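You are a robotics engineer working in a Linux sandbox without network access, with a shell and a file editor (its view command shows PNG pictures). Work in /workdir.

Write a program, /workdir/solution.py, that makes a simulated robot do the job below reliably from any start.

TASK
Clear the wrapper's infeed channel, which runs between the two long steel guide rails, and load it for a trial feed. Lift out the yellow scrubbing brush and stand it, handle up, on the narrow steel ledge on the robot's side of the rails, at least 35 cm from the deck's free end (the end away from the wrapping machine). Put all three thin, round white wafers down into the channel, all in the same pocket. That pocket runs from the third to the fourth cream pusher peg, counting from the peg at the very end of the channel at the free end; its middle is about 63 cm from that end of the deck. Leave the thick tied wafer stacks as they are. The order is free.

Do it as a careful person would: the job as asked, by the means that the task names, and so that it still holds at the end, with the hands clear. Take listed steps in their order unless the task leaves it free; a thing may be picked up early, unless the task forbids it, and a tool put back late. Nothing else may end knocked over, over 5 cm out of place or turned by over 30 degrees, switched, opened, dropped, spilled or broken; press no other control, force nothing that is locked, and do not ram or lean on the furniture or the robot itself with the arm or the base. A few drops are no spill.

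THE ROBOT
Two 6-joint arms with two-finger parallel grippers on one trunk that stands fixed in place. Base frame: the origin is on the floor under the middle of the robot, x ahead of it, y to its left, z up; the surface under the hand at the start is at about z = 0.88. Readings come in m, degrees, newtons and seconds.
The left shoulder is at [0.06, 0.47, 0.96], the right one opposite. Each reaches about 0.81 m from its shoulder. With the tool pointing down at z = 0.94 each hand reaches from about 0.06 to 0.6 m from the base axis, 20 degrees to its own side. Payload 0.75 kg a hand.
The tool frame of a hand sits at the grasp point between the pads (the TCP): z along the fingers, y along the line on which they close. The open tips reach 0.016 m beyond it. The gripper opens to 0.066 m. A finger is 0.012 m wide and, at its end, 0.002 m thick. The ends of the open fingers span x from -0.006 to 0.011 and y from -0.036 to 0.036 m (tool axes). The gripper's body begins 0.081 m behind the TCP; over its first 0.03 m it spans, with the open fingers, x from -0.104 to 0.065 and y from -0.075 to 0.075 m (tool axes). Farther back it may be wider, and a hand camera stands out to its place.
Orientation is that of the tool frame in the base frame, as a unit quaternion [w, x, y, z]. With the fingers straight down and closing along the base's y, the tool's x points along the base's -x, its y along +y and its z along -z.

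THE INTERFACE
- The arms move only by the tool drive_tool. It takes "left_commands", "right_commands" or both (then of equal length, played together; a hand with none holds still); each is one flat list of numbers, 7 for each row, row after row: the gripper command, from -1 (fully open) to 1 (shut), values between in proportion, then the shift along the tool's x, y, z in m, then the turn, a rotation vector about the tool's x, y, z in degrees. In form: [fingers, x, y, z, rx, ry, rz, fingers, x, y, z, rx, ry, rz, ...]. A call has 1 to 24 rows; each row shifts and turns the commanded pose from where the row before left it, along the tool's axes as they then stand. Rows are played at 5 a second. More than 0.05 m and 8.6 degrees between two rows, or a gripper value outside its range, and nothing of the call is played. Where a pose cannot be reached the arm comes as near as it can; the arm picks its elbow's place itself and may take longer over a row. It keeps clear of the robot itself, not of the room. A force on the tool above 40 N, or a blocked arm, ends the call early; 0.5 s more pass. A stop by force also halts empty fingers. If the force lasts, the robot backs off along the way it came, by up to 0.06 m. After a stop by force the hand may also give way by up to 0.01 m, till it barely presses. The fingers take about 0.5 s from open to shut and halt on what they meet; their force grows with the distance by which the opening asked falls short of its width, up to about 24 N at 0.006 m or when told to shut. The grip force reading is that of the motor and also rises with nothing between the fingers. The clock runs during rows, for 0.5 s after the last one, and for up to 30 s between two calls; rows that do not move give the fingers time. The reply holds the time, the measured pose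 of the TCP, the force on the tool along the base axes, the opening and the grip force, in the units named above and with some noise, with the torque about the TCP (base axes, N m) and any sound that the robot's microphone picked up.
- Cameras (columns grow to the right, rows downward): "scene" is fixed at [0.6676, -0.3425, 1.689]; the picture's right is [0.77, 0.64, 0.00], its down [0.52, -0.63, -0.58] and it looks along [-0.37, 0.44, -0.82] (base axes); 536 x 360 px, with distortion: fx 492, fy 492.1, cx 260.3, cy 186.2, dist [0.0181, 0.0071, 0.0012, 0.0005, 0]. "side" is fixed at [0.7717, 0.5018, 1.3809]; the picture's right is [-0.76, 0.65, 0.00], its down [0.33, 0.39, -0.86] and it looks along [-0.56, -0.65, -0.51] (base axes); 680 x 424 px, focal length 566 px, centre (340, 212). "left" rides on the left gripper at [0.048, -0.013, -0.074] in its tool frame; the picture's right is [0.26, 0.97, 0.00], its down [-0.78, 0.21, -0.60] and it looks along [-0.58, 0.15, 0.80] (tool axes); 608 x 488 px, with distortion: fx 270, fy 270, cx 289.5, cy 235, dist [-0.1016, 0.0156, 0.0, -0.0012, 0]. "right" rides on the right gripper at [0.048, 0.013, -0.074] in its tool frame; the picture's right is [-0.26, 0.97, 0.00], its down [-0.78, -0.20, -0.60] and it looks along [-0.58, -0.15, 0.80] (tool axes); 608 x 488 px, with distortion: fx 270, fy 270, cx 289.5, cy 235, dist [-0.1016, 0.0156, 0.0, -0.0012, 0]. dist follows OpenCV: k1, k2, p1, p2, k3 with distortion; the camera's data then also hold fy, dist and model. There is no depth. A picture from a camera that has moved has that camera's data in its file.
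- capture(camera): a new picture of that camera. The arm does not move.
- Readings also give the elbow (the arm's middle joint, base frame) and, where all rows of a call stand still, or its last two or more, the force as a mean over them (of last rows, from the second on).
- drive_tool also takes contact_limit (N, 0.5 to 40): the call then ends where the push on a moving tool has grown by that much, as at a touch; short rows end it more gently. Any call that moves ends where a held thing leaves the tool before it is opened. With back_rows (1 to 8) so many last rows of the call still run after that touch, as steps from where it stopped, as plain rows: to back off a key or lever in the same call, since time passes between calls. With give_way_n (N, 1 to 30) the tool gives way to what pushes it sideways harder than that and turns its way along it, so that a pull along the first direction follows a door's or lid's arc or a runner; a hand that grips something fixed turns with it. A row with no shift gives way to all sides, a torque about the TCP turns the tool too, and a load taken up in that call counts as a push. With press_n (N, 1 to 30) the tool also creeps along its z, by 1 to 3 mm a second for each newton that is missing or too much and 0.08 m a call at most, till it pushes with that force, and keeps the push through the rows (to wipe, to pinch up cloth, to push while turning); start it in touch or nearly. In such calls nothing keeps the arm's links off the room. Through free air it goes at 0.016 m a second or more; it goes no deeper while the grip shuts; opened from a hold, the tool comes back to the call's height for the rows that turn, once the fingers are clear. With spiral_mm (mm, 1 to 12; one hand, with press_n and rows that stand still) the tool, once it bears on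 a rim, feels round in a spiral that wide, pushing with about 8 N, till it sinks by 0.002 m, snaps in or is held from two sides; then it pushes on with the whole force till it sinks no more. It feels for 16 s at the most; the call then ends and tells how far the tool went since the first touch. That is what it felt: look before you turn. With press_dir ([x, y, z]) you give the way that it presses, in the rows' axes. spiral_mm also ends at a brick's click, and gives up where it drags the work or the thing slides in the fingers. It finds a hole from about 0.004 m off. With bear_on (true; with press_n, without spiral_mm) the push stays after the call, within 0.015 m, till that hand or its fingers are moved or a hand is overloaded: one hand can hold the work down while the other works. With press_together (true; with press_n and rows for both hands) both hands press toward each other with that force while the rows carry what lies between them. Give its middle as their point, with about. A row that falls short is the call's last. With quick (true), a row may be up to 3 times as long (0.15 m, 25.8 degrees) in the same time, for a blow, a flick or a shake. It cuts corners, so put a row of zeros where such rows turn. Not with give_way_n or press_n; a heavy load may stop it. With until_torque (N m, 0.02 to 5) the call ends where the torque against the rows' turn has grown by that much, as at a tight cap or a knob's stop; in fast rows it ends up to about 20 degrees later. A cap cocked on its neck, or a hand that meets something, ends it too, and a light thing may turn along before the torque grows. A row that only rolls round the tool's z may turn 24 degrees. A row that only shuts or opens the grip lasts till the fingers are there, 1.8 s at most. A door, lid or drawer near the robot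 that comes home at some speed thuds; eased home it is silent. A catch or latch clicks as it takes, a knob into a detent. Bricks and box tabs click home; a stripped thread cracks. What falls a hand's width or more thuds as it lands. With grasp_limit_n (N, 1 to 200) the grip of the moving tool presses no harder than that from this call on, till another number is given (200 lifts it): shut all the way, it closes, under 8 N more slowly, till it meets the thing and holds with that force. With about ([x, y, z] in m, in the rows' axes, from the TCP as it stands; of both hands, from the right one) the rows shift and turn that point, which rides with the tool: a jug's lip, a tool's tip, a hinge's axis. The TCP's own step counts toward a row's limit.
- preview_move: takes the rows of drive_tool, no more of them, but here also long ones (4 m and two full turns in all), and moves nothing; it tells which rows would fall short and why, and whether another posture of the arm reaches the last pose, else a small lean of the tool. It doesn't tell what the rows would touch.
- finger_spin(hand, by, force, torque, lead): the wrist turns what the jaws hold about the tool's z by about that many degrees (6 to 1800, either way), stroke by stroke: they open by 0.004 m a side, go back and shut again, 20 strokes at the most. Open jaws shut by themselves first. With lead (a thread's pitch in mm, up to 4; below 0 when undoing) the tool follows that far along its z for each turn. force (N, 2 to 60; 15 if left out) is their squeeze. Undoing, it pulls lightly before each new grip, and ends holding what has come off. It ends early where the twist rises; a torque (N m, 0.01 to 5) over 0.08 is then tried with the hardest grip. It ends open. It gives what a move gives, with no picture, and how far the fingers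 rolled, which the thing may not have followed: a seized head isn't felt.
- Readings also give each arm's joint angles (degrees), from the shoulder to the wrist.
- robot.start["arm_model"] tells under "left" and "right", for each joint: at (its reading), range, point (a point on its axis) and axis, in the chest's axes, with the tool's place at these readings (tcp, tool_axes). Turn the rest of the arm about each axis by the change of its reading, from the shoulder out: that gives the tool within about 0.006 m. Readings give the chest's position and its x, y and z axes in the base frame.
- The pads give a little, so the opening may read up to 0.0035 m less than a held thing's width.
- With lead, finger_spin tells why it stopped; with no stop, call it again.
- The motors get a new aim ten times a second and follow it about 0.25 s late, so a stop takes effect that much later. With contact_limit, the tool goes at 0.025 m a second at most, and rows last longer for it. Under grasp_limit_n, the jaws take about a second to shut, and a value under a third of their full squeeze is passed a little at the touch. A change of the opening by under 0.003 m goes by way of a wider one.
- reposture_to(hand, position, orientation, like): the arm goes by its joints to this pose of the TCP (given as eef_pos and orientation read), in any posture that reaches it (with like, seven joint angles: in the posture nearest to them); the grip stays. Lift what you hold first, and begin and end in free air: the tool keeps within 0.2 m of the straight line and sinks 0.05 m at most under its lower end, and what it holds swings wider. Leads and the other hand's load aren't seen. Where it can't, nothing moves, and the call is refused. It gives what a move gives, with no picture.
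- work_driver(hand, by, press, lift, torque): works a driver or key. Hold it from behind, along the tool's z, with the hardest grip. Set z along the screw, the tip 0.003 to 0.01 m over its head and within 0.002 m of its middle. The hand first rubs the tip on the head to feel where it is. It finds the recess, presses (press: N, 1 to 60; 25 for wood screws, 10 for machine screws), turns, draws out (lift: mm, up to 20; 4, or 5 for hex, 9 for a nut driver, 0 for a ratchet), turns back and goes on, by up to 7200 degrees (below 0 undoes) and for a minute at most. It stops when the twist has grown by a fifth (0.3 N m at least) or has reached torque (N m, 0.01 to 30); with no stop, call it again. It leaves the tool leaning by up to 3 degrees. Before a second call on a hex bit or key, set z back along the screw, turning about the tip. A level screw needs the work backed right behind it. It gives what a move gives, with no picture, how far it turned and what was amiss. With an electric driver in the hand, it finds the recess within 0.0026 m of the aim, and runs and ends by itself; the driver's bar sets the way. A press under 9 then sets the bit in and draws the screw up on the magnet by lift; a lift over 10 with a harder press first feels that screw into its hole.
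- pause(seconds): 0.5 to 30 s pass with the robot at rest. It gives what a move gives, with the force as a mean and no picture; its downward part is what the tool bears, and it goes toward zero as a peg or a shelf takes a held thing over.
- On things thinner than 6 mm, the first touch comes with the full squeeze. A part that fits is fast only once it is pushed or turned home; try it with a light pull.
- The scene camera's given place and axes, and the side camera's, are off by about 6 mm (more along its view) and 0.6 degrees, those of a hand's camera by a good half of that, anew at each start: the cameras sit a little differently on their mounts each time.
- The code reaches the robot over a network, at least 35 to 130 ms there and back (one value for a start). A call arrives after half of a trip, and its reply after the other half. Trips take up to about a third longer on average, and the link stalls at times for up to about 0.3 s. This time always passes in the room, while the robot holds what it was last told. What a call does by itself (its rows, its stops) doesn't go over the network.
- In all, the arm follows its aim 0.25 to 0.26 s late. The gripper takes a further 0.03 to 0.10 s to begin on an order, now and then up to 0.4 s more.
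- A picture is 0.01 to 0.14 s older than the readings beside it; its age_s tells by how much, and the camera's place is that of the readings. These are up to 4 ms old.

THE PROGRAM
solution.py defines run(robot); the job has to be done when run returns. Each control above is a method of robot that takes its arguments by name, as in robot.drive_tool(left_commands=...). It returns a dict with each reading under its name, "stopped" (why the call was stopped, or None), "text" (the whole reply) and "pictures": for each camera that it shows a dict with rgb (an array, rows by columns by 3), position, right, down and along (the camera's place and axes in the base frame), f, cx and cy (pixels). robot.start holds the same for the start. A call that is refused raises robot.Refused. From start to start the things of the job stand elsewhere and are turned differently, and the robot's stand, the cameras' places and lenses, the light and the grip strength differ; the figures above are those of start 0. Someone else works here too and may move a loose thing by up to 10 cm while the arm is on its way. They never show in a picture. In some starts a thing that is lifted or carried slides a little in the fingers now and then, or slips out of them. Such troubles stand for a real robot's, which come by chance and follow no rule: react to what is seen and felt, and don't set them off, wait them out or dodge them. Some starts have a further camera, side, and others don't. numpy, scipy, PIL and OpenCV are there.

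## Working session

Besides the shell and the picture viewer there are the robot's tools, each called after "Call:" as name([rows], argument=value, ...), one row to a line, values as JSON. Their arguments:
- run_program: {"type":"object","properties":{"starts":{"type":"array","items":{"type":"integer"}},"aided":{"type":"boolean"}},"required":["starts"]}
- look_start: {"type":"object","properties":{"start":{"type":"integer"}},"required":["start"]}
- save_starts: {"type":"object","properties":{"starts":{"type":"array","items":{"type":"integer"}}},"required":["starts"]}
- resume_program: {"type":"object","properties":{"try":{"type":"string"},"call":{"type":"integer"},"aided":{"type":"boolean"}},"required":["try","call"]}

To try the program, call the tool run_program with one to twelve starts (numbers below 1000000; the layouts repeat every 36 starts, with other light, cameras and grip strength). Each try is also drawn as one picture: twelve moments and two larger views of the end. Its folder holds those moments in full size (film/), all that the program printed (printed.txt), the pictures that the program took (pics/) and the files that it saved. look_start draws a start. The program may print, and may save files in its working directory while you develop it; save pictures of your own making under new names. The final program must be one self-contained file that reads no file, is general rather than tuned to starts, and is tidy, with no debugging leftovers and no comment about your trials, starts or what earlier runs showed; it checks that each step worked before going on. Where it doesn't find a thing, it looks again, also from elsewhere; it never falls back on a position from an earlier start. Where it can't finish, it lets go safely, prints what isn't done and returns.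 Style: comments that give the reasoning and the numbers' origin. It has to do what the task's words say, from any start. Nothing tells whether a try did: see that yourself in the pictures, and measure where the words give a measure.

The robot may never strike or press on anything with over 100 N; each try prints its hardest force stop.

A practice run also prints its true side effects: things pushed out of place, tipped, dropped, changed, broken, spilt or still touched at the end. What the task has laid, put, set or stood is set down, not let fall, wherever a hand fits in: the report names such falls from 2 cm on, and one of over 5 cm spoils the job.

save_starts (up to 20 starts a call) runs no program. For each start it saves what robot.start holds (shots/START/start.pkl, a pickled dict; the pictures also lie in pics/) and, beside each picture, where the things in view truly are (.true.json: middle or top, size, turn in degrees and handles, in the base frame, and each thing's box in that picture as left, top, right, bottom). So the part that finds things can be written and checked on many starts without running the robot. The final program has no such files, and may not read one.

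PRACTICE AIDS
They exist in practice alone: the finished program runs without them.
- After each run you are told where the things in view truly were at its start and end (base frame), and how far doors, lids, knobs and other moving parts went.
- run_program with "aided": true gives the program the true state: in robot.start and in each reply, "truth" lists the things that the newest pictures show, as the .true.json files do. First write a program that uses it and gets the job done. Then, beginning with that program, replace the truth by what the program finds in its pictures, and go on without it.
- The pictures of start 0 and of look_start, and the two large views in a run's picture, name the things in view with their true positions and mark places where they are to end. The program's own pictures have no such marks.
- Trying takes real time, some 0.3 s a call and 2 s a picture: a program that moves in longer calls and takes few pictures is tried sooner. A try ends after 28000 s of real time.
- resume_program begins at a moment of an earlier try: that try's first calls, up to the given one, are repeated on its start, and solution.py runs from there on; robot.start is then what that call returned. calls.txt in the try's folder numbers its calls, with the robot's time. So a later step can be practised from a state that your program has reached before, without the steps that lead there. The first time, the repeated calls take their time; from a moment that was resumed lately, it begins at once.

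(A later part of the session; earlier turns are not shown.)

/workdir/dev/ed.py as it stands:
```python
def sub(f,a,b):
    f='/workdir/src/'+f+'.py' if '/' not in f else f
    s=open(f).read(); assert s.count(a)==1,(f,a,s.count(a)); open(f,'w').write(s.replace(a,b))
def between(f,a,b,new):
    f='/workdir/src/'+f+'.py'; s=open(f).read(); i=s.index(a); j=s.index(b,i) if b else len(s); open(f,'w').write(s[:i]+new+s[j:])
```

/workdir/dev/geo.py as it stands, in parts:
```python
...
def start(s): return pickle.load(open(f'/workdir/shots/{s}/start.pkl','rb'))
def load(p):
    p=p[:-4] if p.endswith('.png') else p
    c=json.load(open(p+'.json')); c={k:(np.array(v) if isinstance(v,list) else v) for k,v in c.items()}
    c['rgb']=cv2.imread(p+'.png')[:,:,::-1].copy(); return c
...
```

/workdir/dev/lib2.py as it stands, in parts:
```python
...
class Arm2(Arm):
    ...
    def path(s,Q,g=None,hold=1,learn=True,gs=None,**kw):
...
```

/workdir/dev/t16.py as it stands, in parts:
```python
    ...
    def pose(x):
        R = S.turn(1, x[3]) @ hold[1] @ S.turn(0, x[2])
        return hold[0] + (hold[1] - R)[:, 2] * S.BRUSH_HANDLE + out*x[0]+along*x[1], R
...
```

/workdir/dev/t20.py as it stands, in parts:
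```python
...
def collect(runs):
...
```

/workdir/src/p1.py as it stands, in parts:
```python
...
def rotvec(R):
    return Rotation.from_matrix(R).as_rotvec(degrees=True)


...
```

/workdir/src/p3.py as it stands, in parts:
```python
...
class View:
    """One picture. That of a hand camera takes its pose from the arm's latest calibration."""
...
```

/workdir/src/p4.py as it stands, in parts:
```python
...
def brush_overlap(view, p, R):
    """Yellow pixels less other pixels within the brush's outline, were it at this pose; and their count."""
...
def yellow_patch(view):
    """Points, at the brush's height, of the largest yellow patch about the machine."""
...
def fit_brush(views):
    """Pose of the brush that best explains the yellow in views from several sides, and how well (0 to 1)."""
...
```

```bash
cd /workdir && cat src/p8.py
```

```text
# --------------------------------------------------------------------------
# The wafers
# --------------------------------------------------------------------------

PRESS = 0.007           # aiming this far into a wafer presses with 5 to 10 N, as the arm gives about 1 mm a newton
INSET = 0.007           # a wafer ready to be pinched has its centre this far inside the edge
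TIP_GAP = 0.007         # the lower fingertip rises this far outside the edge, whose lip it could catch on
PINCH_PITCH = 16        # as level as the finger slide can be brought over the robot's base plate
WAFER_RIM = np.insert(ring(24) * WAFER_R, 1, 0.0, axis=1)      # a pinched wafer's rim, in tool axes
LAY_AHEAD = 0.04        # a wafer is laid this far past the pocket's middle, to keep the fingers off the peg behind


def wafer_hold(arm, heading, pitch):
    """Tool axes that hold a wafer with one finger over it and one under; the arms mirror each other."""
    return frame(aim(heading * arm.side, pitch), UP * arm.side)


class Sliding(Watch):
    """Slides a lying wafer by pressing on it with the shut fingertips."""

    def route_is_free(self, route):
        """Whether a wafer can slide along the route without coming any closer than it is to what is near."""
        points, level = subdivide(route, 0.01), self.surface(route[0])[0]
        gaps = [np.linalg.norm(points - other, axis=1) - 2 * WAFER_R for other in self.wafers
                if np.linalg.norm(other - route[0]) > 0.04 and self.surface(other)[0] == level]
        for low, high in self.boxes():
            if high[2] > level + 0.005:
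                outside = np.maximum(np.maximum(low[:2] - points, points - high[:2]), 0)
                gaps.append(np.linalg.norm(outside, axis=1) - WAFER_R)
        return (all(self.surface(point)[0] == level for point in points)
                and all(gap.min() >= min(0.006, gap[0] - 0.001) for gap in gaps))

    def slide_pose(self, centre, R, height):
        """TCP with the lowest corner of the shut fingertips this high over the wafer.

        They touch it 6 mm from its centre away from the edge, so that it cannot be tipped over the edge.
        """
        corners = np.array([[x, y, TIP] for x in (-0.006, 0.011) for y in (-0.002, 0.002)]) @ R.T
        lowest = corners[:, 2].min()
        weights = np.exp((lowest - corners[:, 2]) / 0.002)
        level, edge = self.surface(centre)
        shift = [0.006 if centre[0] - edge < 0.06 or level == DECK else -0.006, 0]
        return at_height(centre + shift - weights @ corners[:, :2] / weights.sum(), level + WAFER_T + height - lowest)

    def slide_hover(self, centre, R):
        """TCP above a wafer, drawn aside so that the camera sees all of it past the fingers."""
        return self.on_wafer(centre) - R[:, 2] * 0.045 + UP * 0.037 - R[:, 0] * 0.03

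    def plan_slide(self, arm, route):
        """Tool axes for sliding a wafer along the route, and the joints to look at it from."""
        skin, boxes, options = hand_skin(0.0), self.boxes(), []
        for pitch, heading, roll in itertools.product((82, 70, 60, 52), range(-90, 91, 22), (0, 40, -40, 80, -80)):
            R = frame(aim(heading, pitch), aim(heading + 90, 0)) @ turn(2, roll)
            ends = arm.solve_all([(self.slide_hover(point, R), R) for point in (route[0], route[-1])])
            if ends is not None and min(q[4] for q in ends) > 30:
                # In a stretched arm the joints' friction alone reads as nearly the 40 N that stop a move.
                stretch = max(0.0, 65 - min(q[2] for q in ends))
                cost = 0.4 * np.abs(ends[0] - arm.q).max() + 1.5 * (90 - pitch) + 0.3 * abs(ends[0][3]) + 3 * stretch
                options.append((cost, len(options), R))
        for cost, _, R in sorted(options):
            # The fingertips are checked as if 12 mm higher, since they are meant to touch.
            poses = [(self.slide_hover(route[0], R), R)]
            poses += [(self.slide_pose(point, R, 0.012), R) for point in subdivide(route, 0.03)]
            poses += [(self.slide_hover(route[-1], R), R)]
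            path = clear_path(arm, poses, skin, boxes, 0.011)
            if path is not None:
                return cost, R, path[0]
        return None

    def slide_to(self, wafer, goals, arms=None):
        """Slide a wafer to the first goal that it has a free way to; returns its new centre and a view of it."""
        for goal in np.array(goals):
            lanes = [wafer[0], self.cx + OUTER_LANE, self.cx - 0.2, self.cx - 0.155]
            routes = [[wafer, goal]] + [[wafer, np.array([x, wafer[1]]), np.array([x, goal[1]]), goal] for x in lanes]
            for route in filter(self.route_is_free, routes):
                plans = [(arm, plan) for arm in arms or self.arms if (plan := self.plan_slide(arm, route))]
                if plans:
                    # A change of arms has to be worth its time.
                    arm, (_, R, hover) = min(plans, key=lambda o: o[1][0] + 30 * (o[0] is not self.active))
                    return self.slide(arm, route, R, hover)
        return None

    def come_over(self, arm, wafer, R, hover):
        """Look at a wafer from the hover joints, then bring the fingertips just over it; returns its centre."""
        self.go(arm, hover, grip=1)
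        if arm.width > 0.001:
            arm.set_grip(1)
        view = self.snap(arm)
        centre, seen_in = self.find_wafer(arm, wafer, view)
        if np.linalg.norm(centre - wafer) > 0.012:
            raise Setback("a wafer has been moved")
        if seen_in is not view:
            self.go(arm, hover, grip=1)
        arm.line(self.slide_pose(centre, R, 0.012), R, step=0.015)
        arm.settle()
        return centre

    def slide(self, arm, route, R, hover):
        start = self.come_over(arm, route[0], R, hover)
        # Had it been moved just now, the fingertips might shove it off the deck by its rim.
        # They hide most of it from here, so in case of doubt it is looked at again from above.
        glimpse = fit_disc(self.snap(arm), start, self.on_wafer(start)[2], 0.2)
        if glimpse is None or np.linalg.norm(glimpse - start) > 0.008:
            print("glimpse", glimpse, start)
            arm.line(self.slide_hover(start, R))
            start = self.come_over(arm, route[0], R, hover)
        # A short slide is a correction, meant from wherever the wafer is seen to be.
        short_way = np.linalg.norm(route[-1] - route[0]) < 0.02
        route = [start] + [point + (start - route[0]) * short_way for point in route[1:]]
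        origin = arm.pose()[0] - self.slide_pose(start, R, 0.012)
        self.forget_wafer(start)
        self.wafers.append(route[-1])
        pressed = self.slide_pose(start, R, -PRESS) - at_height(start, 0.0)
        arm.line(at_height(start, 0.0) + pressed, step=0.005, touching=True)
        path = arm.solve_all([(at_height(point, 0.0) + pressed, R) for point in subdivide(route, 0.009)[1:]])
        if path is None:
            raise Setback("a wafer cannot be slid that far")
        arm.follow(path, touching=True)
        # The soft arm trails by some millimetres; the wafer is where the fingertips are, so that is made up.
        for _ in range(2):
            short = at_height(at_height(route[-1], 0.0) + pressed + origin - arm.pose()[0], 0.0)
            if np.linalg.norm(short) > 0.0012:
                arm.line(arm.pose(arm.target)[0] + 0.8 * short, step=0.003, touching=True)
        # Slacken the sideways pull before lifting, or it would flick the wafer on.
        arm.line(at_height(arm.pose()[0], arm.pose(arm.target)[0][2]), touching=True)
        arm.line(arm.pose()[0] + UP * 0.014, step=0.004, touching=True)
        arm.line(self.slide_hover(route[-1], R))
        return self.find_wafer(arm, route[-1], self.snap(arm))


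class WaferWork(Sliding):
    """Brings a wafer to the edge, pinches it there and lays it in the pocket."""

    def __init__(self, robot):
        super().__init__(robot)
        self.loader = self.lay_pose = self.lay_width = None

    def lay_poses(self, arm, heading, pitch, held=TIP + INSET + TIP_GAP):
        """Tool axes, and the TCP over the pocket, down in it, drawn out from under the wafer, and clear.

        held is how far the wafer's centre lies beyond the TCP.
        """
        R = wafer_hold(arm, heading, pitch)
        ahead = aim(heading * arm.side, 0)
        sine, cosine = np.sin(np.radians(pitch)), np.cos(np.radians(pitch))
        # Falling flat about its leading rim, the wafer's centre comes back toward the near wall.
        # It is led by that much, as far as the far wall allows with 3.5 mm to spare.
        room = WALL - 0.0035 - WAFER_R * np.hypot(ahead[1], ahead[0] * cosine)
        lead = np.clip(room, 0, WAFER_R * (1 - cosine) * ahead[0])
        floor = DECK + WAFER_T * self.loaded
        centre = [self.cx + lead, self.y0 - LAY_AHEAD * arm.side, floor + 0.002 + WAFER_R * sine]
        down = centre - R[:, 2] * held
        slope = aim(-90 * arm.side, pitch + 8)
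        over = down + slope * (RAIL_TOP + 0.014 - floor) / slope[2]
        out = down + [0, 0.03 * arm.side, 0.003]
        return R, over, down, out, out - aim(heading * arm.side, 68) * 0.06

    def choose_loader(self):
        """The arm, heading, pitch and opening that let a wafer down lowest.

        The wafer sinks on the lower finger as the jaws open. The more nearly the hand points
        along the channel, the farther that finger can open down between the rails.
        """
        boxes, options = self.boxes(brush=False), []
        for arm, heading, pitch in itertools.product(self.arms, range(-80, -25, 10), range(42, 61, 3)):
            R, *stages = self.lay_poses(arm, heading, pitch)
            path = arm.solve_all([(p, R) for p in stages])
            if path is None or min(q[2] for q in path) < Q_LOW[2] + 5 or min(q[4] for q in path) < 28:
                continue
            for width in np.arange(OPENING, 0.011, -0.009):
                if all(arm.gap(q, hand_skin(width), boxes) > 0.005 for q in path[1:]):
                    lower_tip = stages[1] + R @ [0, -arm.side * width / 2, TIP]
                    # A nearly straight elbow follows badly, so it counts against a posture.
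                    strain = max(0.0, 45 - min(q[2] for q in path)) * 0.0005
                    options.append((lower_tip[2] + strain, len(options), arm, heading, pitch, width))
                    break
        if not options:
            raise Setback("the pocket is out of reach")
        self.loader, *self.lay_pose, self.lay_width = min(options)[2:]

    def pinch_poses(self, centre, inset, heading):
        """Tool axes, how far beyond the TCP the wafer's centre will be, and the TCP at each stage of the pinch."""
        arm = self.loader
        R = wafer_hold(arm, heading, PINCH_PITCH)
        ahead, upward = aim(heading * arm.side, 0), R[:, 1] * arm.side
        # A turned fingertip reaches nearer to the edge with its corner.
        reach = (inset + TIP_GAP + 0.008 * abs(ahead[1])) / ahead[0]
        tip = at_height(centre, self.surface(centre)[0]) - ahead * reach

        def tcp(lower_tip, width):
            return lower_tip - R[:, 2] * TIP + upward * width / 2

        under = tcp(tip - UP * 0.012, OPENING)
        back = under - ahead * 0.035
        raised = tcp(tip + UP * 0.002, OPENING)
        # Shut, the wafer slopes with the fingers and its far rim is still on the deck.
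        shut = tcp(tip + UP * ((WAFER_R + reach) * np.sin(np.radians(PINCH_PITCH)) + 0.001), 0.0)
        return R, TIP + reach, back + UP * 0.085, back, under, raised, shut

    def plan_carry(self, start, heading, held):
        """Joint path from the pinch to over the pocket: low along the ledge, crossing the rail only there."""
        arm, boxes = self.loader, self.boxes()
        lay_heading, lay_pitch = self.lay_pose
        R, over, *_ = self.lay_poses(arm, *self.lay_pose, held)
        end = over + R[:, 2] * held
        first = start + wafer_hold(arm, heading, PINCH_PITCH)[:, 2] * held
        floor = self.surface(first)[0]
        high = end[2] - WAFER_R * np.sin(np.radians(lay_pitch))
        skin = np.vstack([hand_skin(WAFER_T), WAFER_RIM + [0, 0, held]])
        levels = (floor + 0.022, max(floor + 0.022, high), DECK + BRUSH_TOP + 0.02)
        lanes = self.cx + np.array([-0.19, -0.245]) if floor == DECK else [first[0] + 0.015]
        for level, lane, share in itertools.product(levels, lanes, (1.0, 0.6, 0.2)):
            # Each key is x, y and lowest z of the wafer, the tool's heading and its pitch.
            middle = heading + (lay_heading - heading) * share
            keys = [[*first[:2], floor + 0.001, heading, PINCH_PITCH],
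                    [first[0] + 0.01, first[1], floor + 0.02, heading, 26],
                    [lane, first[1], level, heading, lay_pitch],
                    [lane, end[1], level, middle, lay_pitch],
                    [lane + 0.02, end[1], max(level, high), middle, lay_pitch],
                    [end[0], end[1], max(level, high), lay_heading, lay_pitch],
                    [end[0], end[1], high, lay_heading, lay_pitch]]
            scale = np.array([1, 1, 1, 0.003, 0.003])      # 6 degrees count as one step of 18 mm
            steps = subdivide(np.array(keys) * scale, 0.018)[1:] / scale
            # Where the tool swings past the line of the forearm, it has to dip to keep the wrist bent.
            swing = np.sin(np.pi * np.clip((steps[:, 3] - heading) / (lay_heading - heading), 0, 1))
            for dip in (0, 12, 24):
                poses = []
                for (x, y, z, h, pitch), bend in zip(steps, swing):
                    R = wafer_hold(arm, h, pitch + dip * bend)
                    poses.append((np.array([x, y, z - WAFER_R * R[2, 2]]) - R[:, 2] * held, R))
                path = arm.solve_all(poses)
                if (path is not None and min(q[4] for q in path) > 22
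                        and all(arm.gap(q, skin, boxes) > 0.008 for q in path[2:])):
                    return path
        return None

    def plan_pinch(self, centre, inset, headings=(0, -12, 12, -24)):
        """The heading in which the loader can pinch a wafer here, and its way to the pocket; or None."""
        for heading in headings:
            R, held, *stages = self.pinch_poses(centre, inset, heading)
            # The fingers are meant to come close here; the rest of the hand is checked.
            if clear_path(self.loader, [(p, R) for p in stages], BODY, self.boxes(), 0.006):
                path = self.plan_carry(stages[-1], heading, held)
                if path is not None:
                    return heading, path
        return None

    def pinch_places(self, wafer):
        """Places on the edge, nearest first, about which the loader can pinch a wafer squarely."""
        x = self.surface(wafer)[1] + INSET
        # Not far out on the other arm's side, where the loader is at full stretch.
        ys = np.arange(-0.04, 0.27, 0.02) * self.loader.side
        for y in sorted(ys, key=lambda y: abs(y - wafer[1]) + 0.3 * abs(y - self.y0)):
            if all(self.plan_pinch(np.array([x, y + dy]), INSET, [0]) for dy in (-0.012, 0.012)):
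                yield np.array([x, y])

    def inset(self, centre, view):
        """How far inside the edge a wafer's centre lies, by the deck's edge beside it where that shows."""
        level, edge = self.surface(centre)
        if level == DECK:
            points = find_line(view, self.cx, EDGE, 0.006, centre[1] + np.array([-0.09, -0.06, 0.06, 0.09]))
            edge = np.median(points[:, 0]) if len(points) > 1 else edge
        return centre[0] - edge

    def bring_to_edge(self):
        """Slide the handiest wafer to the edge, within the loader's reach; returns its centre and inset."""
        arm = self.loader
        for wafer in sorted(self.wafers, key=lambda w: -w[1] * arm.side * (w[1] * arm.side < 0.25) + 0.3 * w[0]):
            place = next(self.pinch_places(wafer), None)
            if place is not None and np.linalg.norm(wafer - place) < 0.02:
                break
            # A long slide may end some millimetres off, so it stops short of the brink.
            result = self.slide_to(wafer, [goal + [0.004, 0] for goal in itertools.islice(self.pinch_places(wafer), 9)])
            if result is not None:
                wafer = result[0]
                break
        else:
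            raise Setback("no wafer has a free way to the edge")
        # The hand will pass close by the brush, which someone may have moved.
        if min(abs(self.brush[0][1] - y) for y in (wafer[1], self.y0)) < 0.4:
            self.find_brush()
        centre, view = self.find_wafer(arm, wafer)
        for _ in range(5):
            inset = self.inset(centre, view)
            if abs(inset - INSET) < 0.004:
                return centre, inset
            result = self.slide_to(centre, [centre + [INSET - inset, 0]], [arm])
            if result is None:
                break
            centre, view = result
        raise Setback("a wafer could not be brought to the edge")

    def pinch(self, centre, inset):
        """Take the wafer by its overhang; returns how far beyond the TCP it is held, and its way to the pocket."""
        arm = self.loader
        plan = self.plan_pinch(centre, inset)
        if plan is None:
            raise Setback("the wafer cannot be pinched where it lies")
        heading, path = plan
        R, held, above, back, under, raised, shut = self.pinch_poses(centre, inset, heading)
        self.go(arm, arm.solve(above, R), grip=-1)
        arm.line(back)
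        arm.settle(0.003)
        arm.line(under, step=0.008)
        arm.settle()
        # Rise to the wafer with open jaws first: caught under the deck's lip, the hand will not follow.
        arm.line(raised, step=0.004, touching=True)
        if arm.pose()[0][2] < raised[2] - 0.006:
            arm.line(back, step=0.008, touching=True)
            raise Setback("the lower finger met the edge")
        arm.line(shut, step=0.004, grip=1, rest=3, touching=True)
        self.forget_wafer(centre)
        if not 0.0012 < arm.width < 0.008:
            raise Setback("the jaws did not close on the wafer")
        arm.load = WAFER_RIM + [0, 0, held]
        return held, path

    def lay(self, held):
        """From over the pocket, let the wafer down into it."""
        arm = self.loader
        R, over, down, out, clear = self.lay_poses(arm, *self.lay_pose, held)
        arm.line(over + (down - over) * 0.25, step=0.007)
        arm.settle(0.004)
        arm.line(down, step=0.007, touching=True)
        if arm.width < 0.0012:
            raise Setback("the wafer slipped out")
        # The wafer sinks on the lower finger, which then slides out from under it.
        arm.let_go(grip_for(self.lay_width))
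        arm.line(out, step=0.003, touching=True)
        arm.line(clear, step=0.012)

    def load_wafer(self):
        """Bring one wafer into the pocket."""
        if not self.wafers:
            self.search_ledge(3 - self.loaded)
        if not self.wafers:
            raise Setback("no further wafer was found")
        if self.loader is None:
            self.choose_loader()
        arm = self.loader
        held, path = self.pinch(*self.bring_to_edge())
        try:
            arm.follow(path)
            self.lay(held)
        except Setback as setback:
            print("Setback:", setback)
            self.recover()
        self.account_for(arm.parted_at)

    def account_for(self, place):
        """Find out where the wafer that left the hand at this place has come to lie."""
        tried = []
        while place[0] - self.cx < -0.02 and len(self.wafers) + self.loaded < 3 and len(tried) < 3:
            tried.append(self.look_with_either(at_height(place, DECK), distance=0.26, unlike=tried))
            self.note_wafers(tried[-1])
        if len(self.wafers) + self.loaded < 3 and place[0] - self.cx > RAIL_FOOT - 0.02:
            if self.find_in_pocket(self.loaded + 1) is None:
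                print("not flat")
            self.loaded += len(self.wafers) + self.loaded < 3
```

```bash
cd /workdir && cat dev/t20.py dev/t16.py dev/dbg.py dev/drop.py dev/bs.sh dev/sum.sh dev/mk.sh dev/brushonly.sh; sed -n 1,200p dev/off.py; cat dev/t17.py
```

```text
from t17 import *
# collect views with true brush pose
def collect(runs):
    out=[]
    for run in runs:
        J,V,log=loadrun(run); s=int(run.split('start')[1]); d=np.r_[J.cx-OFFS[str(s%36)][0],J.y0-OFFS[str(s%36)][1],0]
        for n,v in V.items():
            T=[t for t in v.truth or [] if t['name']=='scrubbing brush']
            if v.arm and T and n>38:
                p,R=truepose(T[0],d)
                if np.linalg.norm(v.eye-p)<0.36: out.append((run,n,v,p,R,J,T[0]))
    return out
def silhouette(v,p,R):
    h,w=v.rgb.shape[:2]; c,r=np.meshgrid(np.arange(0,w,2),np.arange(0,h,2)); xy=cv2.undistortPoints(np.column_stack([c.ravel(),r.ravel()]).astype(float)[:,None],v.K,v.dist)[:,0]
    rays=S.at_height(xy,1.0); rays/=np.linalg.norm(rays,axis=1,keepdims=True); rays=rays@v.axes.T@R; eye=(v.eye-p)@R
    d=S.BRUSH_TUBE-eye; ins=(rays@d.T>np.sqrt(np.maximum((d*d).sum(1)-0.012**2,0))).any(1)
    for z in (.031,.036):
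        reach=(z-eye[2])/rays[:,2]; x,y=(eye[:2]+rays[:,:2]*reach[:,None]).T; ins|=(reach>0)&(np.abs(y)<np.interp(x,*S.BRUSH_OUTLINE.T,left=0,right=0))
    return ins.reshape(c.shape).astype(np.uint8)
if __name__=='__main__':
    D=collect([r.split('/')[-1] for r in sorted(glob.glob('/workdir/runs/02*'))+glob.glob('/workdir/runs/019*')]); print(len(D))
    Hi=0;Ho=0;be=[0,.15,.2,.25,.3,.4,.5,.6,.8,2]; se=[-1,.1,.15,.2,.25,.3,.35,.4,.5,.6,1]
    for run,n,v,p,R,J,T in D:
        m=silhouette(v,p,R); k=max(3,int(0.004*270/np.linalg.norm(v.eye-p-R[:,2]*.06))); ker=np.ones((k,k),np.uint8)
        ins=cv2.erode(m,ker)>0; out=(cv2.dilate(m,ker,iterations=4)>0)&~(cv2.dilate(m,ker)>0)
        rgb=v.rgb[::2,::2].astype(float); level=np.nanmedian(v.rgb.min(2)/v.white)
        b=rgb.max(2)/level; s=(rgb[...,1]-rgb[...,2])/(rgb[...,1]+1)
        Hi=Hi+np.histogram2d(b[ins],s[ins],[be,se])[0]; Ho=Ho+np.histogram2d(b[out],s[out],[be,se])[0]
    print(se); print((Hi/Hi.sum()*1000).round().astype(int)); print((Ho/Ho.sum()*1000).round().astype(int))
from off import *
def fit(view, hold, steps=(0.006,0.008,10,6), rolls=(0,-25,25), pen=1e5):
    tool_p, tool_R = view.arm.pose(view.q)
    along=hold[1][:,0]; out=S.unit(np.cross(along,[0,1.,0]))
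    def pose(x):
        R = S.turn(1, x[3]) @ hold[1] @ S.turn(0, x[2])
        return hold[0] + (hold[1] - R)[:, 2] * S.BRUSH_HANDLE + out*x[0]+along*x[1], R
    def score(x):
        p, R = pose(x)
        return S.brush_overlap(view, tool_p + tool_R @ p, tool_R @ R)[0]-pen*abs(x[1])
    fits = [S.climb(score, np.array([0, 0, roll, 0.0]), steps, 2) for roll in rolls]
    return pose(max(fits, key=lambda fit: fit[1])[0])
for run in sys.argv[1:]:
    J,V,log=loadrun(run); s=int(run.split('start')[1]); d=np.r_[J.cx-OFFS[str(s%36)][0],J.y0-OFFS[str(s%36)][1],0]; print(run)
    held=[n for n,v in V.items() if v.arm and 0.012<v.width<0.03]
    before=[V[n] for n in V if n<held[0] and V[n].arm and V[n].width>0.06 and S.yellow_patch(V[n]) is not None and V[n].eye[2]>1.1][-3:]
    (bp,bR),q=S.fit_brush(before)
    n0,k,r=[l for l in log if l[0]<held[0] and 0.012<l[2][V[held[0]].arm.name+'_grip_width']<0.03][0]
    arm=V[held[0]].arm; arm.read(r); tp,tR=arm.pose(); hold=(bp-tp)@tR,tR.T@bR
    for n in held[:2]:
        v=V[n]; tp,tR=v.arm.pose(v.q); T=[t for t in v.truth if t['name']=='scrubbing brush'][0]; t=time.time()
        p,R=S.fit_held_brush(v,hold); sl=(p+R[:,2]*0.075-hold[0]-hold[1][:,2]*0.075)*1000; p,R=tp+tR@p,tR@R; m,c=S.brush_overlap(v,p,R); hc=np.array(T['handles'][0])-T['centre']
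        print(' ',n,'slide',sl.round(),'q %.2f'%(m/max(c,1)),c,'up',R[:,2].round(2),'tilt %.0f'%np.degrees(np.arccos(R[2,2])),'centre err',((p+R[:,2]*0.042-d-T['centre'])*1000).round(),'| true tilt',T['tilt'],'yaw',T['yaw'],'hc',(hc*1000).round(),'%.1fs'%(time.time()-t))


# ======== dev only ========
import functools as _ft, pickle as _pk, time as _tm, traceback as _tb
np.set_printoptions(precision=4, suppress=True, linewidth=200)
_G = dict(depth=0, clock=0.0, n=0, job=None, views=[])
def _fmt(v):
    if isinstance(v, Arm): return v.name
    if isinstance(v, View): return 'V%d' % getattr(v, 'n', -1)
    if isinstance(v, np.ndarray): return str(v) if v.size <= 6 else '<%s>' % (v.shape,)
    if isinstance(v, (list, tuple)): return '[' + ','.join(map(_fmt, v)) + ']' if len(v) <= 4 else '[%d]' % len(v)
    if isinstance(v, dict): return '{%d}' % len(v)
    if isinstance(v, float): return '%.4f' % v
    return str(v)
def _trace(cls, name, enter=True):
    f = getattr(cls, name, None)
    if f is None: return
    @_ft.wraps(f)
    def g(self, *a, **k):
        _G['job'] = self
        if enter: print('%6.1f #%d' % (_G['clock'], _G['n']), ' ' * _G['depth'] + '>' + name, *map(_fmt, a))
        _G['depth'] += 1
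        try: r = f(self, *a, **k)
        finally: _G['depth'] -= 1
        if r is not None or not enter: print('%6.1f #%d' % (_G['clock'], _G['n']), ' ' * _G['depth'] + '<' + name, _fmt(r))
        if name == 'survey':
            print('cx y0', self.cx, self.y0, 'wafers', _fmt(self.wafers)); [print(a.name, a.cal.round(3)) for a in self.arms]
            _pk.dump(([a.cal for a in self.arms], self.cx, self.y0, self.wafers), open('state.pkl', 'wb'))
        if name == 'find_brush': print('   brush X %.3f' % ((self.brush[0] + self.brush[1][:, 2] * 0.042)[0] - self.cx), (self.brush[0] + self.brush[1][:, 2] * 0.042).round(3), self.brush[1][:, 0].round(2), self.brush[1][:, 2].round(2))
        return r
    setattr(cls, name, g)
for _n in 'survey move_brush carry_brush find_brush slide bring_to_edge pinch load_wafer recover search_ledge lay review account_for'.split(): _trace(Job, _n)
for _n in 'find_wafer inset find_in_pocket'.split(): _trace(Job, _n, False)
_bm = Job.brush_moves
def _bmoves(self, grips, spots):
    for m in _bm(self, grips, spots):
        a, g, y, legs = m; ep, eR = brush_for(a.pose(legs[-1][-1]), g.hold)
        print('   MOVE', a.name, 'w', g.width, 'op', g.opening, 'd%.0f' % (-1000 * (g.hold[0] + g.hold[1][:, 2] * 0.075)[2]), g.tool[1][:, 2].round(2), '->', ep.round(3), 'x', eR[:, 0].round(2), 'up', eR[:, 2].round(2), [len(l) for l in legs]); yield m
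Job.brush_moves = _bmoves
_fhb = fit_held_brush
def fit_held_brush(view, hold):
    h = _fhb(view, hold); R = view.arm.pose(view.q)[1] @ h[1]
    print('   HELD up', R[:, 2].round(2), 'slide', ((h[0] + h[1][:, 2] * BRUSH_HANDLE - hold[0] - hold[1][:, 2] * BRUSH_HANDLE) * 1000).round(), 'w', view.arm.width); return h
class _Spy:
    def __init__(s, robot): s.r = robot; s.start = robot.start; s.Refused = robot.Refused; s.log = []; s.last = {}
    def truth(s, r):
        for t in r.get('truth') or []:
            if t['name'] in ('single sago wafer', 'scrubbing brush') and 'centre' in t:
                key = (t['name'], tuple(np.round(t['centre'], 3)))
                if key not in s.last: s.last[key] = 1; print('        TRUE', t['name'][-5:], np.array(t['centre']), 'tilt', t.get('tilt'), 'yaw', t.get('yaw'))
    def drive_tool(s, **k):
        r = s.r.drive_tool(**k); _G['n'] += 1; _G['clock'] = r['clock']; s.truth(r)
        s.log.append((_G['n'], k, {a: b for a, b in r.items() if a not in ('pictures',)}))
        if r['stopped']: print('   STOP #%d' % _G['n'], r['stopped'])
        if 'sound' in r and r['sound']: print('   SOUND #%d' % _G['n'], r['sound'])
        return r
    def capture(s, **k):
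        r = s.r.capture(**k); _G['n'] += 1; s.truth(r); _G['truth'] = r.get('truth'); return r
_init = View.__init__
def _vinit(self, picture, arm=None):
    _init(self, picture, arm); self.n = _G['n']
    _G['views'].append(dict(truth=_G.get('truth'), n=self.n, pic=picture, arm=arm and arm.name, width=arm and arm.width, level=arm and arm.white_level))
View.__init__ = _vinit
_run = run
def run(robot):
    spy = _Spy(robot)
    try: _run(spy)
    except Exception: print(_tb.format_exc())
    finally:
        _pk.dump((robot.start, _G['views'], spy.log), open('log.pkl', 'wb')); print('end %.0f s, %d calls' % (_G['clock'], _G['n']) + ' ' * 2600 + '.')
import random as _rd
_follow = Arm.follow; _D = dict(n=0)
def _dfollow(self, path, **k):
    if self.load is not None and self.width > 0.012 and not k:
        _D['n'] += 1
        if _D['n'] == 2:
            cut = _rd.Random(int(self.q[0] * 1000) + SEED).randint(1, len(path) - 2); print('   INJECT at', cut, 'of', len(path), self.pose(path[cut])[0])
            _follow(self, path[:cut], rest=0)
            try: _follow(self, path[cut:cut + 1], grip=grip_for(0.026), rest=2, touching=True); self.set_grip(1, touching=True)
            except Setback as s: print(s)
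            raise Setback('injected drop')
    return _follow(self, path, **k)
Arm.follow = _dfollow
#!/bin/bash
for d in /workdir/runs/$1_*; do echo "== ${d##*/} $(grep -E '^end' $d/printed.txt | cut -c1-24)"; python3 - $d <<'P'
import sys,re
last=None
for l in open(sys.argv[1]+'/printed.txt'):
    l=l.rstrip()
    if 'TRUE brush' in l: last=l.strip()
    elif re.search('INJECT|Setback|MOVE|Error|STOP|File',l): print(l[:150])
    elif '   brush X' in l: print(l[:100],'|',last[11:])
P
done
#!/bin/bash
for d in /workdir/runs/$1_*; do echo "== ${d##*/} $(grep -E '^(Done|Not done)' $d/printed.txt) $(grep -E '^end' $d/printed.txt | cut -c1-24)"; grep -E "Setback|STOP|Error|SOUND|not flat|glimpse" $d/printed.txt | cut -c1-130 | uniq -c | head -${2:-12}; done
#!/bin/bash
cd /workdir; cat src/p[1-9].py > solution.py; [ "$1" = final ] || cat dev/dbg.py >> solution.py; python3 -c "import ast;ast.parse(open('solution.py').read())"
#!/bin/bash
cd /workdir; dev/mk.sh; python3 - "$@" <<'P'
import sys
s=open('solution.py').read()
a="""            if not job.brush_stands():
                job.attempt(job.move_brush, 4)
"""
assert a in s
s=s.replace(a,"""            job.attempt(job.move_brush, 3)
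            return
""")
if sys.argv[1:]: s+='SEED=%s\n'%sys.argv[2]+open('dev/%s.py'%sys.argv[1]).read()
open('solution.py','w').write(s)
P
import sys,pickle,json,glob,time,numpy as np,cv2,types
np.set_printoptions(precision=4,suppress=True,linewidth=200)
src=''.join(open(f).read() for f in sorted(glob.glob('/workdir/src/p*.py')))
S=types.ModuleType('S'); exec(compile(src,'all','exec'),S.__dict__)
OFFS=json.load(open('/workdir/dev/offs.json'))
def loadlog(n,run='010'):
    st,LOG=pickle.load(open(f'/workdir/runs/{run}_start{n}/log.pkl','rb'))
    robot=types.SimpleNamespace(start=st); arms={a:S.Arm(robot,a) for a in('left','right')}
    V=[]
    for l in LOG:
        if l['arm']: arms[l['arm']].width=l['width']
        V.append(S.View(l['pic'],arms.get(l['arm'])))
    T={}
    for l in LOG:
        for t in l['truth'] or []:
            if 'centre' in t: T[(t['name'],tuple(t['centre']))]=t
    W=np.array([k[1][:2] for k in T if k[0]=='single sago wafer']); B=[T[k] for k in T if k[0]=='scrubbing brush'][0]
    return robot,arms,V,W,B,OFFS[str(n%36)]
def rect(v,xr,yr,step,z):
    uv=v.pixels(v.directions(S.grid(xr,yr,step,z))).astype(np.float32); return cv2.remap(v.rgb,uv[...,0],uv[...,1],cv2.INTER_LINEAR)
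def save(p,rgb): cv2.imwrite(p,np.ascontiguousarray(rgb[:,:,::-1]))
def tile(ims,nc):
    ims=list(ims)
    while len(ims)%nc: ims.append(ims[0]*0)
    return np.vstack([np.hstack(ims[i:i+nc]) for i in range(0,len(ims),nc)])
def calibrated(n):
    robot,arms,V,W,B,(cx,y0)=loadlog(n); cals,c,y=pickle.load(open('/workdir/dev/cals.pkl','rb'))[n]
    for a,cal in zip(arms.values(),cals): a.cal=cal
    for v in V[1:]: v.refresh()
    d=np.array([c-cx,y-y0]); return list(arms.values()),V[1:],W+d,np.r_[B['centre'][:2]+d,B['yaw']],c,y
def lastrun(n=None):
    return sorted(glob.glob('/workdir/runs/*' if n is None else f'/workdir/runs/*_start{n}'))[-1]
def loadrun(d):
    if not d.startswith('/'): d=glob.glob(f'/workdir/runs/{d}_*')[0] if '_' not in d else '/workdir/runs/'+d
    st,views,log=pickle.load(open(d+'/log.pkl','rb')); J=S.Job(types.SimpleNamespace(start=st))
    try:
        cals,J.cx,J.y0,J.wafers=pickle.load(open(d+'/state.pkl','rb'))
        for a,c in zip(J.arms,cals): a.cal=c
    except FileNotFoundError: pass
    A={a.name:a for a in J.arms}; V={}
    for l in views:
        if l["arm"]: A[l["arm"]].width=l["width"]; A[l["arm"]].load=1 if 0.012<l["width"]<0.042 else None
        V[l['n']]=S.View(l['pic'],A.get(l['arm'])); V[l['n']].truth=l.get('truth'); V[l['n']].width=l['width']
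    return J,V,log
from off import *
def truepose(T,d,flip=None):
    c=np.array(T['centre'])+d; hc=np.array(T['handles'][0])-T['centre']
    # handle = centre + R@(-0.0095,0,0.033)
    best=None
    from scipy.optimize import least_squares
    def res(x):
        R=S.turn(2,x[0])@S.turn(1,x[2])@S.turn(0,x[1]); yaw=np.degrees(np.arctan2(R[1,0],R[0,0]))
        return np.r_[(R@[-0.0095,0,0.033]-hc)*1000,(np.degrees(np.arccos(np.clip(R[2,2],-1,1)))-T['tilt']),((yaw-T['yaw']+180)%360-180)]
    f=min((least_squares(res,[T['yaw'],r,1]) for r in (-90,-30,30,90)),key=lambda f:f.cost); x=f.x
    R=S.turn(2,x[0])@S.turn(1,x[2])@S.turn(0,x[1]); return c-R[:,2]*0.042,R
def overlay(v,p,R):
    im=v.rgb.copy()
    y=v.yellow; im[y>0.3]=(im[y>0.3]*0.6+np.array([100,100,0])*0.4*2).clip(0,255); im[(y==0)]=im[y==0]*0.5+[0,0,60]
    eye=(v.eye-p)@R
    for c in S.BRUSH_TUBE[::2]:
        w=p+R@c; dd=v.directions(w); uv=v.pixels(dd); r=0.012/np.linalg.norm(dd)*v.K[0,0]
        cv2.circle(im,tuple(int(a) for a in uv),int(r),(255,0,0),1)
    o=S.BRUSH_OUTLINE; pts=np.vstack([o,o[::-1]*[1,-1]]); pts=S.subdivide(np.vstack([pts,pts[:1]]),0.005)
    for z in (0.031,0.036):
        uv=v.pixels(v.directions(p+S.at_height(pts,z)@R.T)); cv2.polylines(im,[uv.astype(np.int32)],False,(0,160,0),1)
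    return im
if __name__=='__main__':
    ims=[]
    for a in sys.argv[1:]:
        run,n=a.split(':'); J,V,log=loadrun(run); s=int(run.split('start')[1]); d=np.r_[J.cx-OFFS[str(s%36)][0],J.y0-OFFS[str(s%36)][1],0]
        v=V[int(n)]; T=[t for t in v.truth if t['name']=='scrubbing brush'][0]; ims.append(overlay(v,*truepose(T,d)))
    save('/tmp/v.png',tile(ims,2))
```

```bash
cd /workdir && cp -r src /tmp/src_ctx_start && python3 - <<'P'
import sys; sys.path.insert(0,'dev')
from ed import *
between('p3',"        # Yellow has red and green alike","    @functools.cached_property\n    def yellow_rays",'''        # Yellow has red and green alike and little blue, in the shade too: +1 on the brush, -1 off
        # it. Its highlights are paler, and its mirror images in the steel paler still.
        red, green, blue = np.moveaxis(rgb / level, 2, 0)
        strength = (green - blue - np.maximum(red - 1.45 * green, 0)) / (np.minimum(green, 0.7) + 0.01)
        yellow = np.where(red < 0.9 * green, -1, np.clip((strength - 0.3) / 0.1, -1, 1))
        # What is nearly black may be a finger in front of it, and so says nothing.
        self.yellow = np.where(rgb.max(axis=2) < 0.25 * level, 0, yellow).astype(np.float32)

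''')
P
sed -n 55,72p src/p3.py; cd dev; python3 t16.py 020_start6 020_start25 020_start0 020_start3 019_start5 2>&1 | cut -c1-220; ls ../runs | tail -30
```

```text
        if arm is not None:
            level = arm.white_level = max(level, 0.9 * arm.white_level)
        self.white = np.where(hidden, np.nan, white / level).astype(np.float32)
        # Yellow has red and green alike and little blue, in the shade too: +1 on the brush, -1 off
        # it. Its highlights are paler, and its mirror images in the steel paler still.
        red, green, blue = np.moveaxis(rgb / level, 2, 0)
        strength = (green - blue - np.maximum(red - 1.45 * green, 0)) / (np.minimum(green, 0.7) + 0.01)
        yellow = np.where(red < 0.9 * green, -1, np.clip((strength - 0.3) / 0.1, -1, 1))
        # What is nearly black may be a finger in front of it, and so says nothing.
        self.yellow = np.where(rgb.max(axis=2) < 0.25 * level, 0, yellow).astype(np.float32)

    def yellow_rays(self):
        """Directions (camera's axes) and yellowness of every third pixel of every third row."""
        rows, columns = np.nonzero(self.yellow[::3, ::3])
        xy = cv2.undistortPoints(3.0 * np.column_stack([columns, rows])[:, None], self.K, self.dist)[:, 0]
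        rays = at_height(xy, 1.0).astype(np.float32)
        return rays / np.linalg.norm(rays, axis=1, keepdims=True), self.yellow[3 * rows, 3 * columns]
020_start6
  72 slide [-3.  0.  3.] q 0.91 38493 up [ 0.01 -0.02  1.  ] tilt 1 centre err [ 1. -3. -4.] | true tilt 0 yaw 90.0 hc [ 0. -9. 33.] 0.3s
  106 slide [-2.  0.  2.] q 0.92 38709 up [0.   0.05 1.  ] tilt 3 centre err [ 2. -1. -3.] | true tilt 1 yaw 90.0 hc [ 0. -9. 33.] 0.3s
020_start25
  65 slide [-1.  0.  4.] q 0.91 38880 up [-0.01  0.01  1.  ] tilt 1 centre err [ 1. -1. -4.] | true tilt 1 yaw 90.0 hc [  0. -10.  33.] 0.3s
020_start0
  63 slide [ 1.  0. -1.] q 0.92 40761 up [-0.03 -0.    1.  ] tilt 2 centre err [ 1. -0.  1.] | true tilt 1 yaw 89.0 hc [  0. -10.  33.] 0.4s
  91 slide [ 3.  0. -3.] q 0.84 49365 up [-0.07 -0.04  1.  ] tilt 5 centre err [ 1. -0. -0.] | true tilt 2 yaw 89.0 hc [ -1. -10.  33.] 0.4s
020_start3
  56 slide [-2.  0.  2.] q 0.93 35298 up [-0.    0.02  1.  ] tilt 1 centre err [ 1.  3. -3.] | true tilt 0 yaw 90.0 hc [  0. -10.  33.] 0.3s
  83 slide [ 3.  0. -3.] q 0.90 43920 up [ 0.02 -0.08  1.  ] tilt 5 centre err [ 0. -1. -1.] | true tilt 1 yaw 91.0 hc [ 1. -9. 33.] 0.5s
019_start5
  67 slide [-8.  0. 16.] q 0.92 45909 up [ 0.52 -0.27  0.81] tilt 36 centre err [-3. -3.  1.] | true tilt 36 yaw 112.0 hc [ 20. -17.  22.] 0.5s
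  69 slide [-8. -0. 13.] q 0.73 52542 up [ 0.8  -0.03  0.61] tilt 53 centre err [-5. -4.  3.] | true tilt 48 yaw 110.0 hc [ 28. -10.  18.] 0.5s
015_start0
015_start14
015_start32
015_start5
016_start5
017_start12
017_start2
017_start29
017_start3
017_start32
017_start34
017_start5
017_start8
018_start32
018_start34
018_start5
019_start29
019_start32
019_start34
019_start5
019_start68
019_start70
020_start0
020_start1
020_start12
020_start15
020_start17
020_start25
020_start3
020_start6
```

```bash
cd /workdir/dev && cat > t21.py <<'P'
from t20 import *
# scene-view rough centre line, and standing/fallen fits from the logged views
import os
errs=[]
for s in range(36):
    f=f'/workdir/shots/{s}/start.pkl'
    if not os.path.exists(f): continue
    st=pickle.load(open(f,'rb')); v=S.View(st['pictures']['scene']); p=S.yellow_patch(v)
    errs.append(None if p is None else round((np.median(p[:,0])-OFFS[str(s)][0])*1000))
print('rough cx err',errs)
for run in [r.split('/')[-1] for r in sorted(glob.glob('/workdir/runs/02*'))+glob.glob('/workdir/runs/019*')]:
    D=collect([run]); groups={}
    for _,n,v,p,R,J,T in D:
        if v.width>0.06 and v.eye[2]>1.08: groups.setdefault(tuple(np.round(T['centre'],3)),[]).append((n,v,p,R,T))
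    for k,g in groups.items():
        g=[x for x in g if S.yellow_patch(x[1]) is not None]
        if len(g)<2: continue
        vs=[x[1] for x in g][:4]; pose,q=S.fit_brush(vs); p,R,T=g[0][2:]
        print(run,[x[0] for x in g][:4],'tilt',T['tilt'],'q %.2f'%q,'err',((pose[0]+pose[1][:,2]*.042-p-R[:,2]*.042)*1000).round(),'handle',((pose[0]+pose[1][:,2]*.075-p-R[:,2]*.075)*1000).round(),'ang %.0f'%np.linalg.norm(S.rotvec(pose[1]@R.T)),'ov',[round(a/max(b,1),2) for a,b in (S.brush_overlap(x[1],*pose) for x in g)])
P
python3 t21.py
```

```text
rough cx err [4, 2, 4, 12, -2, -20, 4, 6, 12, 8, -12, 10, -2, -2, 0, 28, 0, 0, 10, 0, 2, 6, 20, 6, -20, -16, 0, 0, 0, 8, 8, 0, 4, -12, 2, -4]
020_start0 [42, 50, 52, 54] tilt 0 q 0.99 err [ 2. -4.  0.] handle [ 2. -4.  0.] ang 1 ov [1.0, 0.99, 0.99, 0.98, 0.96]
020_start0 [70, 72, 74, 77] tilt 0 q 0.97 err [ 1.  1. -0.] handle [-0.  1. -0.] ang 2 ov [0.95, 0.96, 0.99, 0.97, 0.97]
020_start0 [107, 109, 111] tilt 0 q 0.96 err [ 1. -1. -0.] handle [ 1. -1.  0.] ang 0 ov [0.97, 0.97, 0.96]
020_start1 [42, 44, 46, 49] tilt 0 q 0.97 err [ 1.  1. -0.] handle [1. 1. 0.] ang 0 ov [0.99, 0.99, 0.96, 0.96]
020_start1 [62, 64, 66, 68] tilt 0 q 0.98 err [ 1.  3. -1.] handle [ 2.  2. -1.] ang 2 ov [0.97, 0.98, 0.98, 0.98, 0.93]
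020_start1 [95, 97, 99] tilt 0 q 0.97 err [ 1.  4. -0.] handle [1. 4. 0.] ang 0 ov [0.97, 0.97, 0.96]
020_start12 [46, 48, 50, 65] tilt 0 q 0.88 err [-2. -5.  0.] handle [-2. -5.  0.] ang 0 ov [0.87, 0.91, 0.91, 0.84]
020_start12 [80, 82, 84] tilt 46 q 0.92 err [-3. -6. -3.] handle [-4. -6. -2.] ang 4 ov [0.8, 0.98, 0.97]
020_start12 [126, 128, 130] tilt 0 q 0.91 err [-2. -8. -0.] handle [-1. -8.  0.] ang 1 ov [0.89, 0.91, 0.94]
020_start15 [43, 45, 47, 49] tilt 0 q 0.94 err [ 1.  0. -0.] handle [1. 0. 0.] ang 0 ov [0.97, 0.96, 0.95, 0.92]
020_start15 [61, 63, 65, 67] tilt 0 q 0.93 err [1. 1. 0.] handle [1. 1. 0.] ang 0 ov [0.94, 0.97, 0.89, 0.93]
020_start15 [90, 92, 94] tilt 0 q 0.94 err [ 1.  2. -0.] handle [1. 2. 0.] ang 0 ov [0.96, 0.96, 0.91]
020_start17 [43, 45, 47, 49] tilt 0 q 0.95 err [2. 3. 0.] handle [2. 3. 0.] ang 1 ov [0.98, 0.95, 0.95, 0.95]
020_start17 [63, 65, 67, 71] tilt 0 q 0.98 err [ 2.  4. -2.] handle [ 2.  3. -2.] ang 0 ov [0.99, 0.96, 0.99, 0.98, 0.96, 0.99, 0.92, 0.97]
020_start17 [107, 109, 111] tilt 0 q 0.95 err [ 2.  4. -0.] handle [2. 4. 0.] ang 1 ov [0.96, 0.96, 0.93]
020_start25 [42, 44, 46, 59] tilt 0 q 0.95 err [1. 0. 0.] handle [1. 0. 0.] ang 1 ov [0.97, 0.95, 0.95, 0.94]
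020_start25 [72, 74, 76, 78] tilt 100 q 0.75 err [2. 1. 6.] handle [2. 1. 6.] ang 3 ov [0.62, 0.66, 0.86, 0.8, 0.65, 0.67, 0.39, 0.62, 0.66, 0.63, 0.59, 0.8]
020_start3 [43, 45, 47, 49] tilt 0 q 0.94 err [-0.  4. -0.] handle [-0.  4.  0.] ang 2 ov [0.98, 0.98, 0.88, 0.94]
020_start3 [64, 66, 68, 70] tilt 0 q 0.97 err [ 2.  2. -3.] handle [ 4.  2. -3.] ang 4 ov [0.99, 0.96, 0.96, 0.98, 0.97]
020_start3 [100, 102, 104] tilt 0 q 0.95 err [ 1.  4. -0.] handle [1. 4. 0.] ang 1 ov [0.92, 0.95, 0.96]
020_start6 [46, 48, 50, 65] tilt 0 q 0.96 err [ 1. -2. -0.] handle [ 1. -2.  0.] ang 0 ov [0.98, 0.95, 0.96, 0.96]
020_start6 [77, 79, 81, 83] tilt 0 q 0.94 err [1. 1. 0.] handle [1. 1. 0.] ang 1 ov [0.94, 0.96, 0.95, 0.93]
020_start6 [94, 96, 98, 100] tilt 0 q 0.95 err [ 1. -0. -0.] handle [ 1. -0.  0.] ang 1 ov [0.95, 0.97, 0.95, 0.94]
020_start6 [126, 128, 130] tilt 0 q 0.95 err [1. 0. 0.] handle [1. 0. 0.] ang 0 ov [0.96, 0.96, 0.93]
019_start29 [46, 48, 50] tilt 0 q 0.96 err [ 1.  1. -0.] handle [1. 1. 0.] ang 0 ov [0.97, 0.93, 0.97]
019_start29 [62, 64, 66, 68] tilt 59 q 0.78 err [ 2.  1. -1.] handle [-2. -1.  4.] ang 13 ov [0.7, 0.82, 0.72, 0.85]
019_start5 [42, 44, 46, 61] tilt 0 q 0.97 err [-0. -1.  0.] handle [-0. -1.  0.] ang 1 ov [0.97, 0.96, 0.96, 0.98]
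019_start5 [74, 76, 78, 80] tilt 106 q 0.61 err [ 1. -0. -2.] handle [ 1. -1. -1.] ang 3 ov [0.55, 0.76, 0.83, 0.42, 0.36, 0.58, 0.66, 0.52, 0.57, 0.79, 0.55, 0.81]
019_start68 [43, 45, 47, 49] tilt 0 q 0.97 err [ 1.  2. -0.] handle [1. 2. 0.] ang 1 ov [0.98, 0.95, 0.97, 0.98]
019_start68 [71, 73, 75] tilt 0 q 0.96 err [-0.  2.  0.] handle [-0.  2.  0.] ang 0 ov [0.95, 0.97, 0.96]
019_start70 [39, 41, 43, 45] tilt 0 q 0.99 err [1. 0. 0.] handle [1. 0. 0.] ang 1 ov [0.99, 0.97, 1.0, 0.99]
019_start70 [66, 68, 70] tilt 0 q 0.98 err [ 1.  2. -0.] handle [1. 2. 0.] ang 1 ov [0.96, 0.99, 0.99]
019_start32 [43, 45, 47, 49] tilt 0 q 0.99 err [ 1.  2. -0.] handle [1. 3. 0.] ang 0 ov [1.0, 0.98, 0.98, 0.99]
019_start32 [69, 71, 73] tilt 0 q 0.98 err [ 1.  3. -0.] handle [1. 3. 0.] ang 0 ov [0.96, 0.98, 0.99]
019_start34 [39, 41, 43, 45] tilt 0 q 0.98 err [ 1. -0.  0.] handle [ 1. -0.  0.] ang 0 ov [0.99, 0.95, 0.99, 0.98]
019_start34 [68, 70, 72] tilt 0 q 0.94 err [ 1. -0. -0.] handle [ 1. -0.  0.] ang 0 ov [0.94, 0.95, 0.93]
```

```bash
cd /workdir/dev && python3 t17.py 020_start25:72 020_start25:74 019_start5:74 019_start5:80 && python3 -c "
import cv2;im=cv2.imread('/tmp/v.png');print(im.shape)"
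```

```text
(976, 1216, 3)
```

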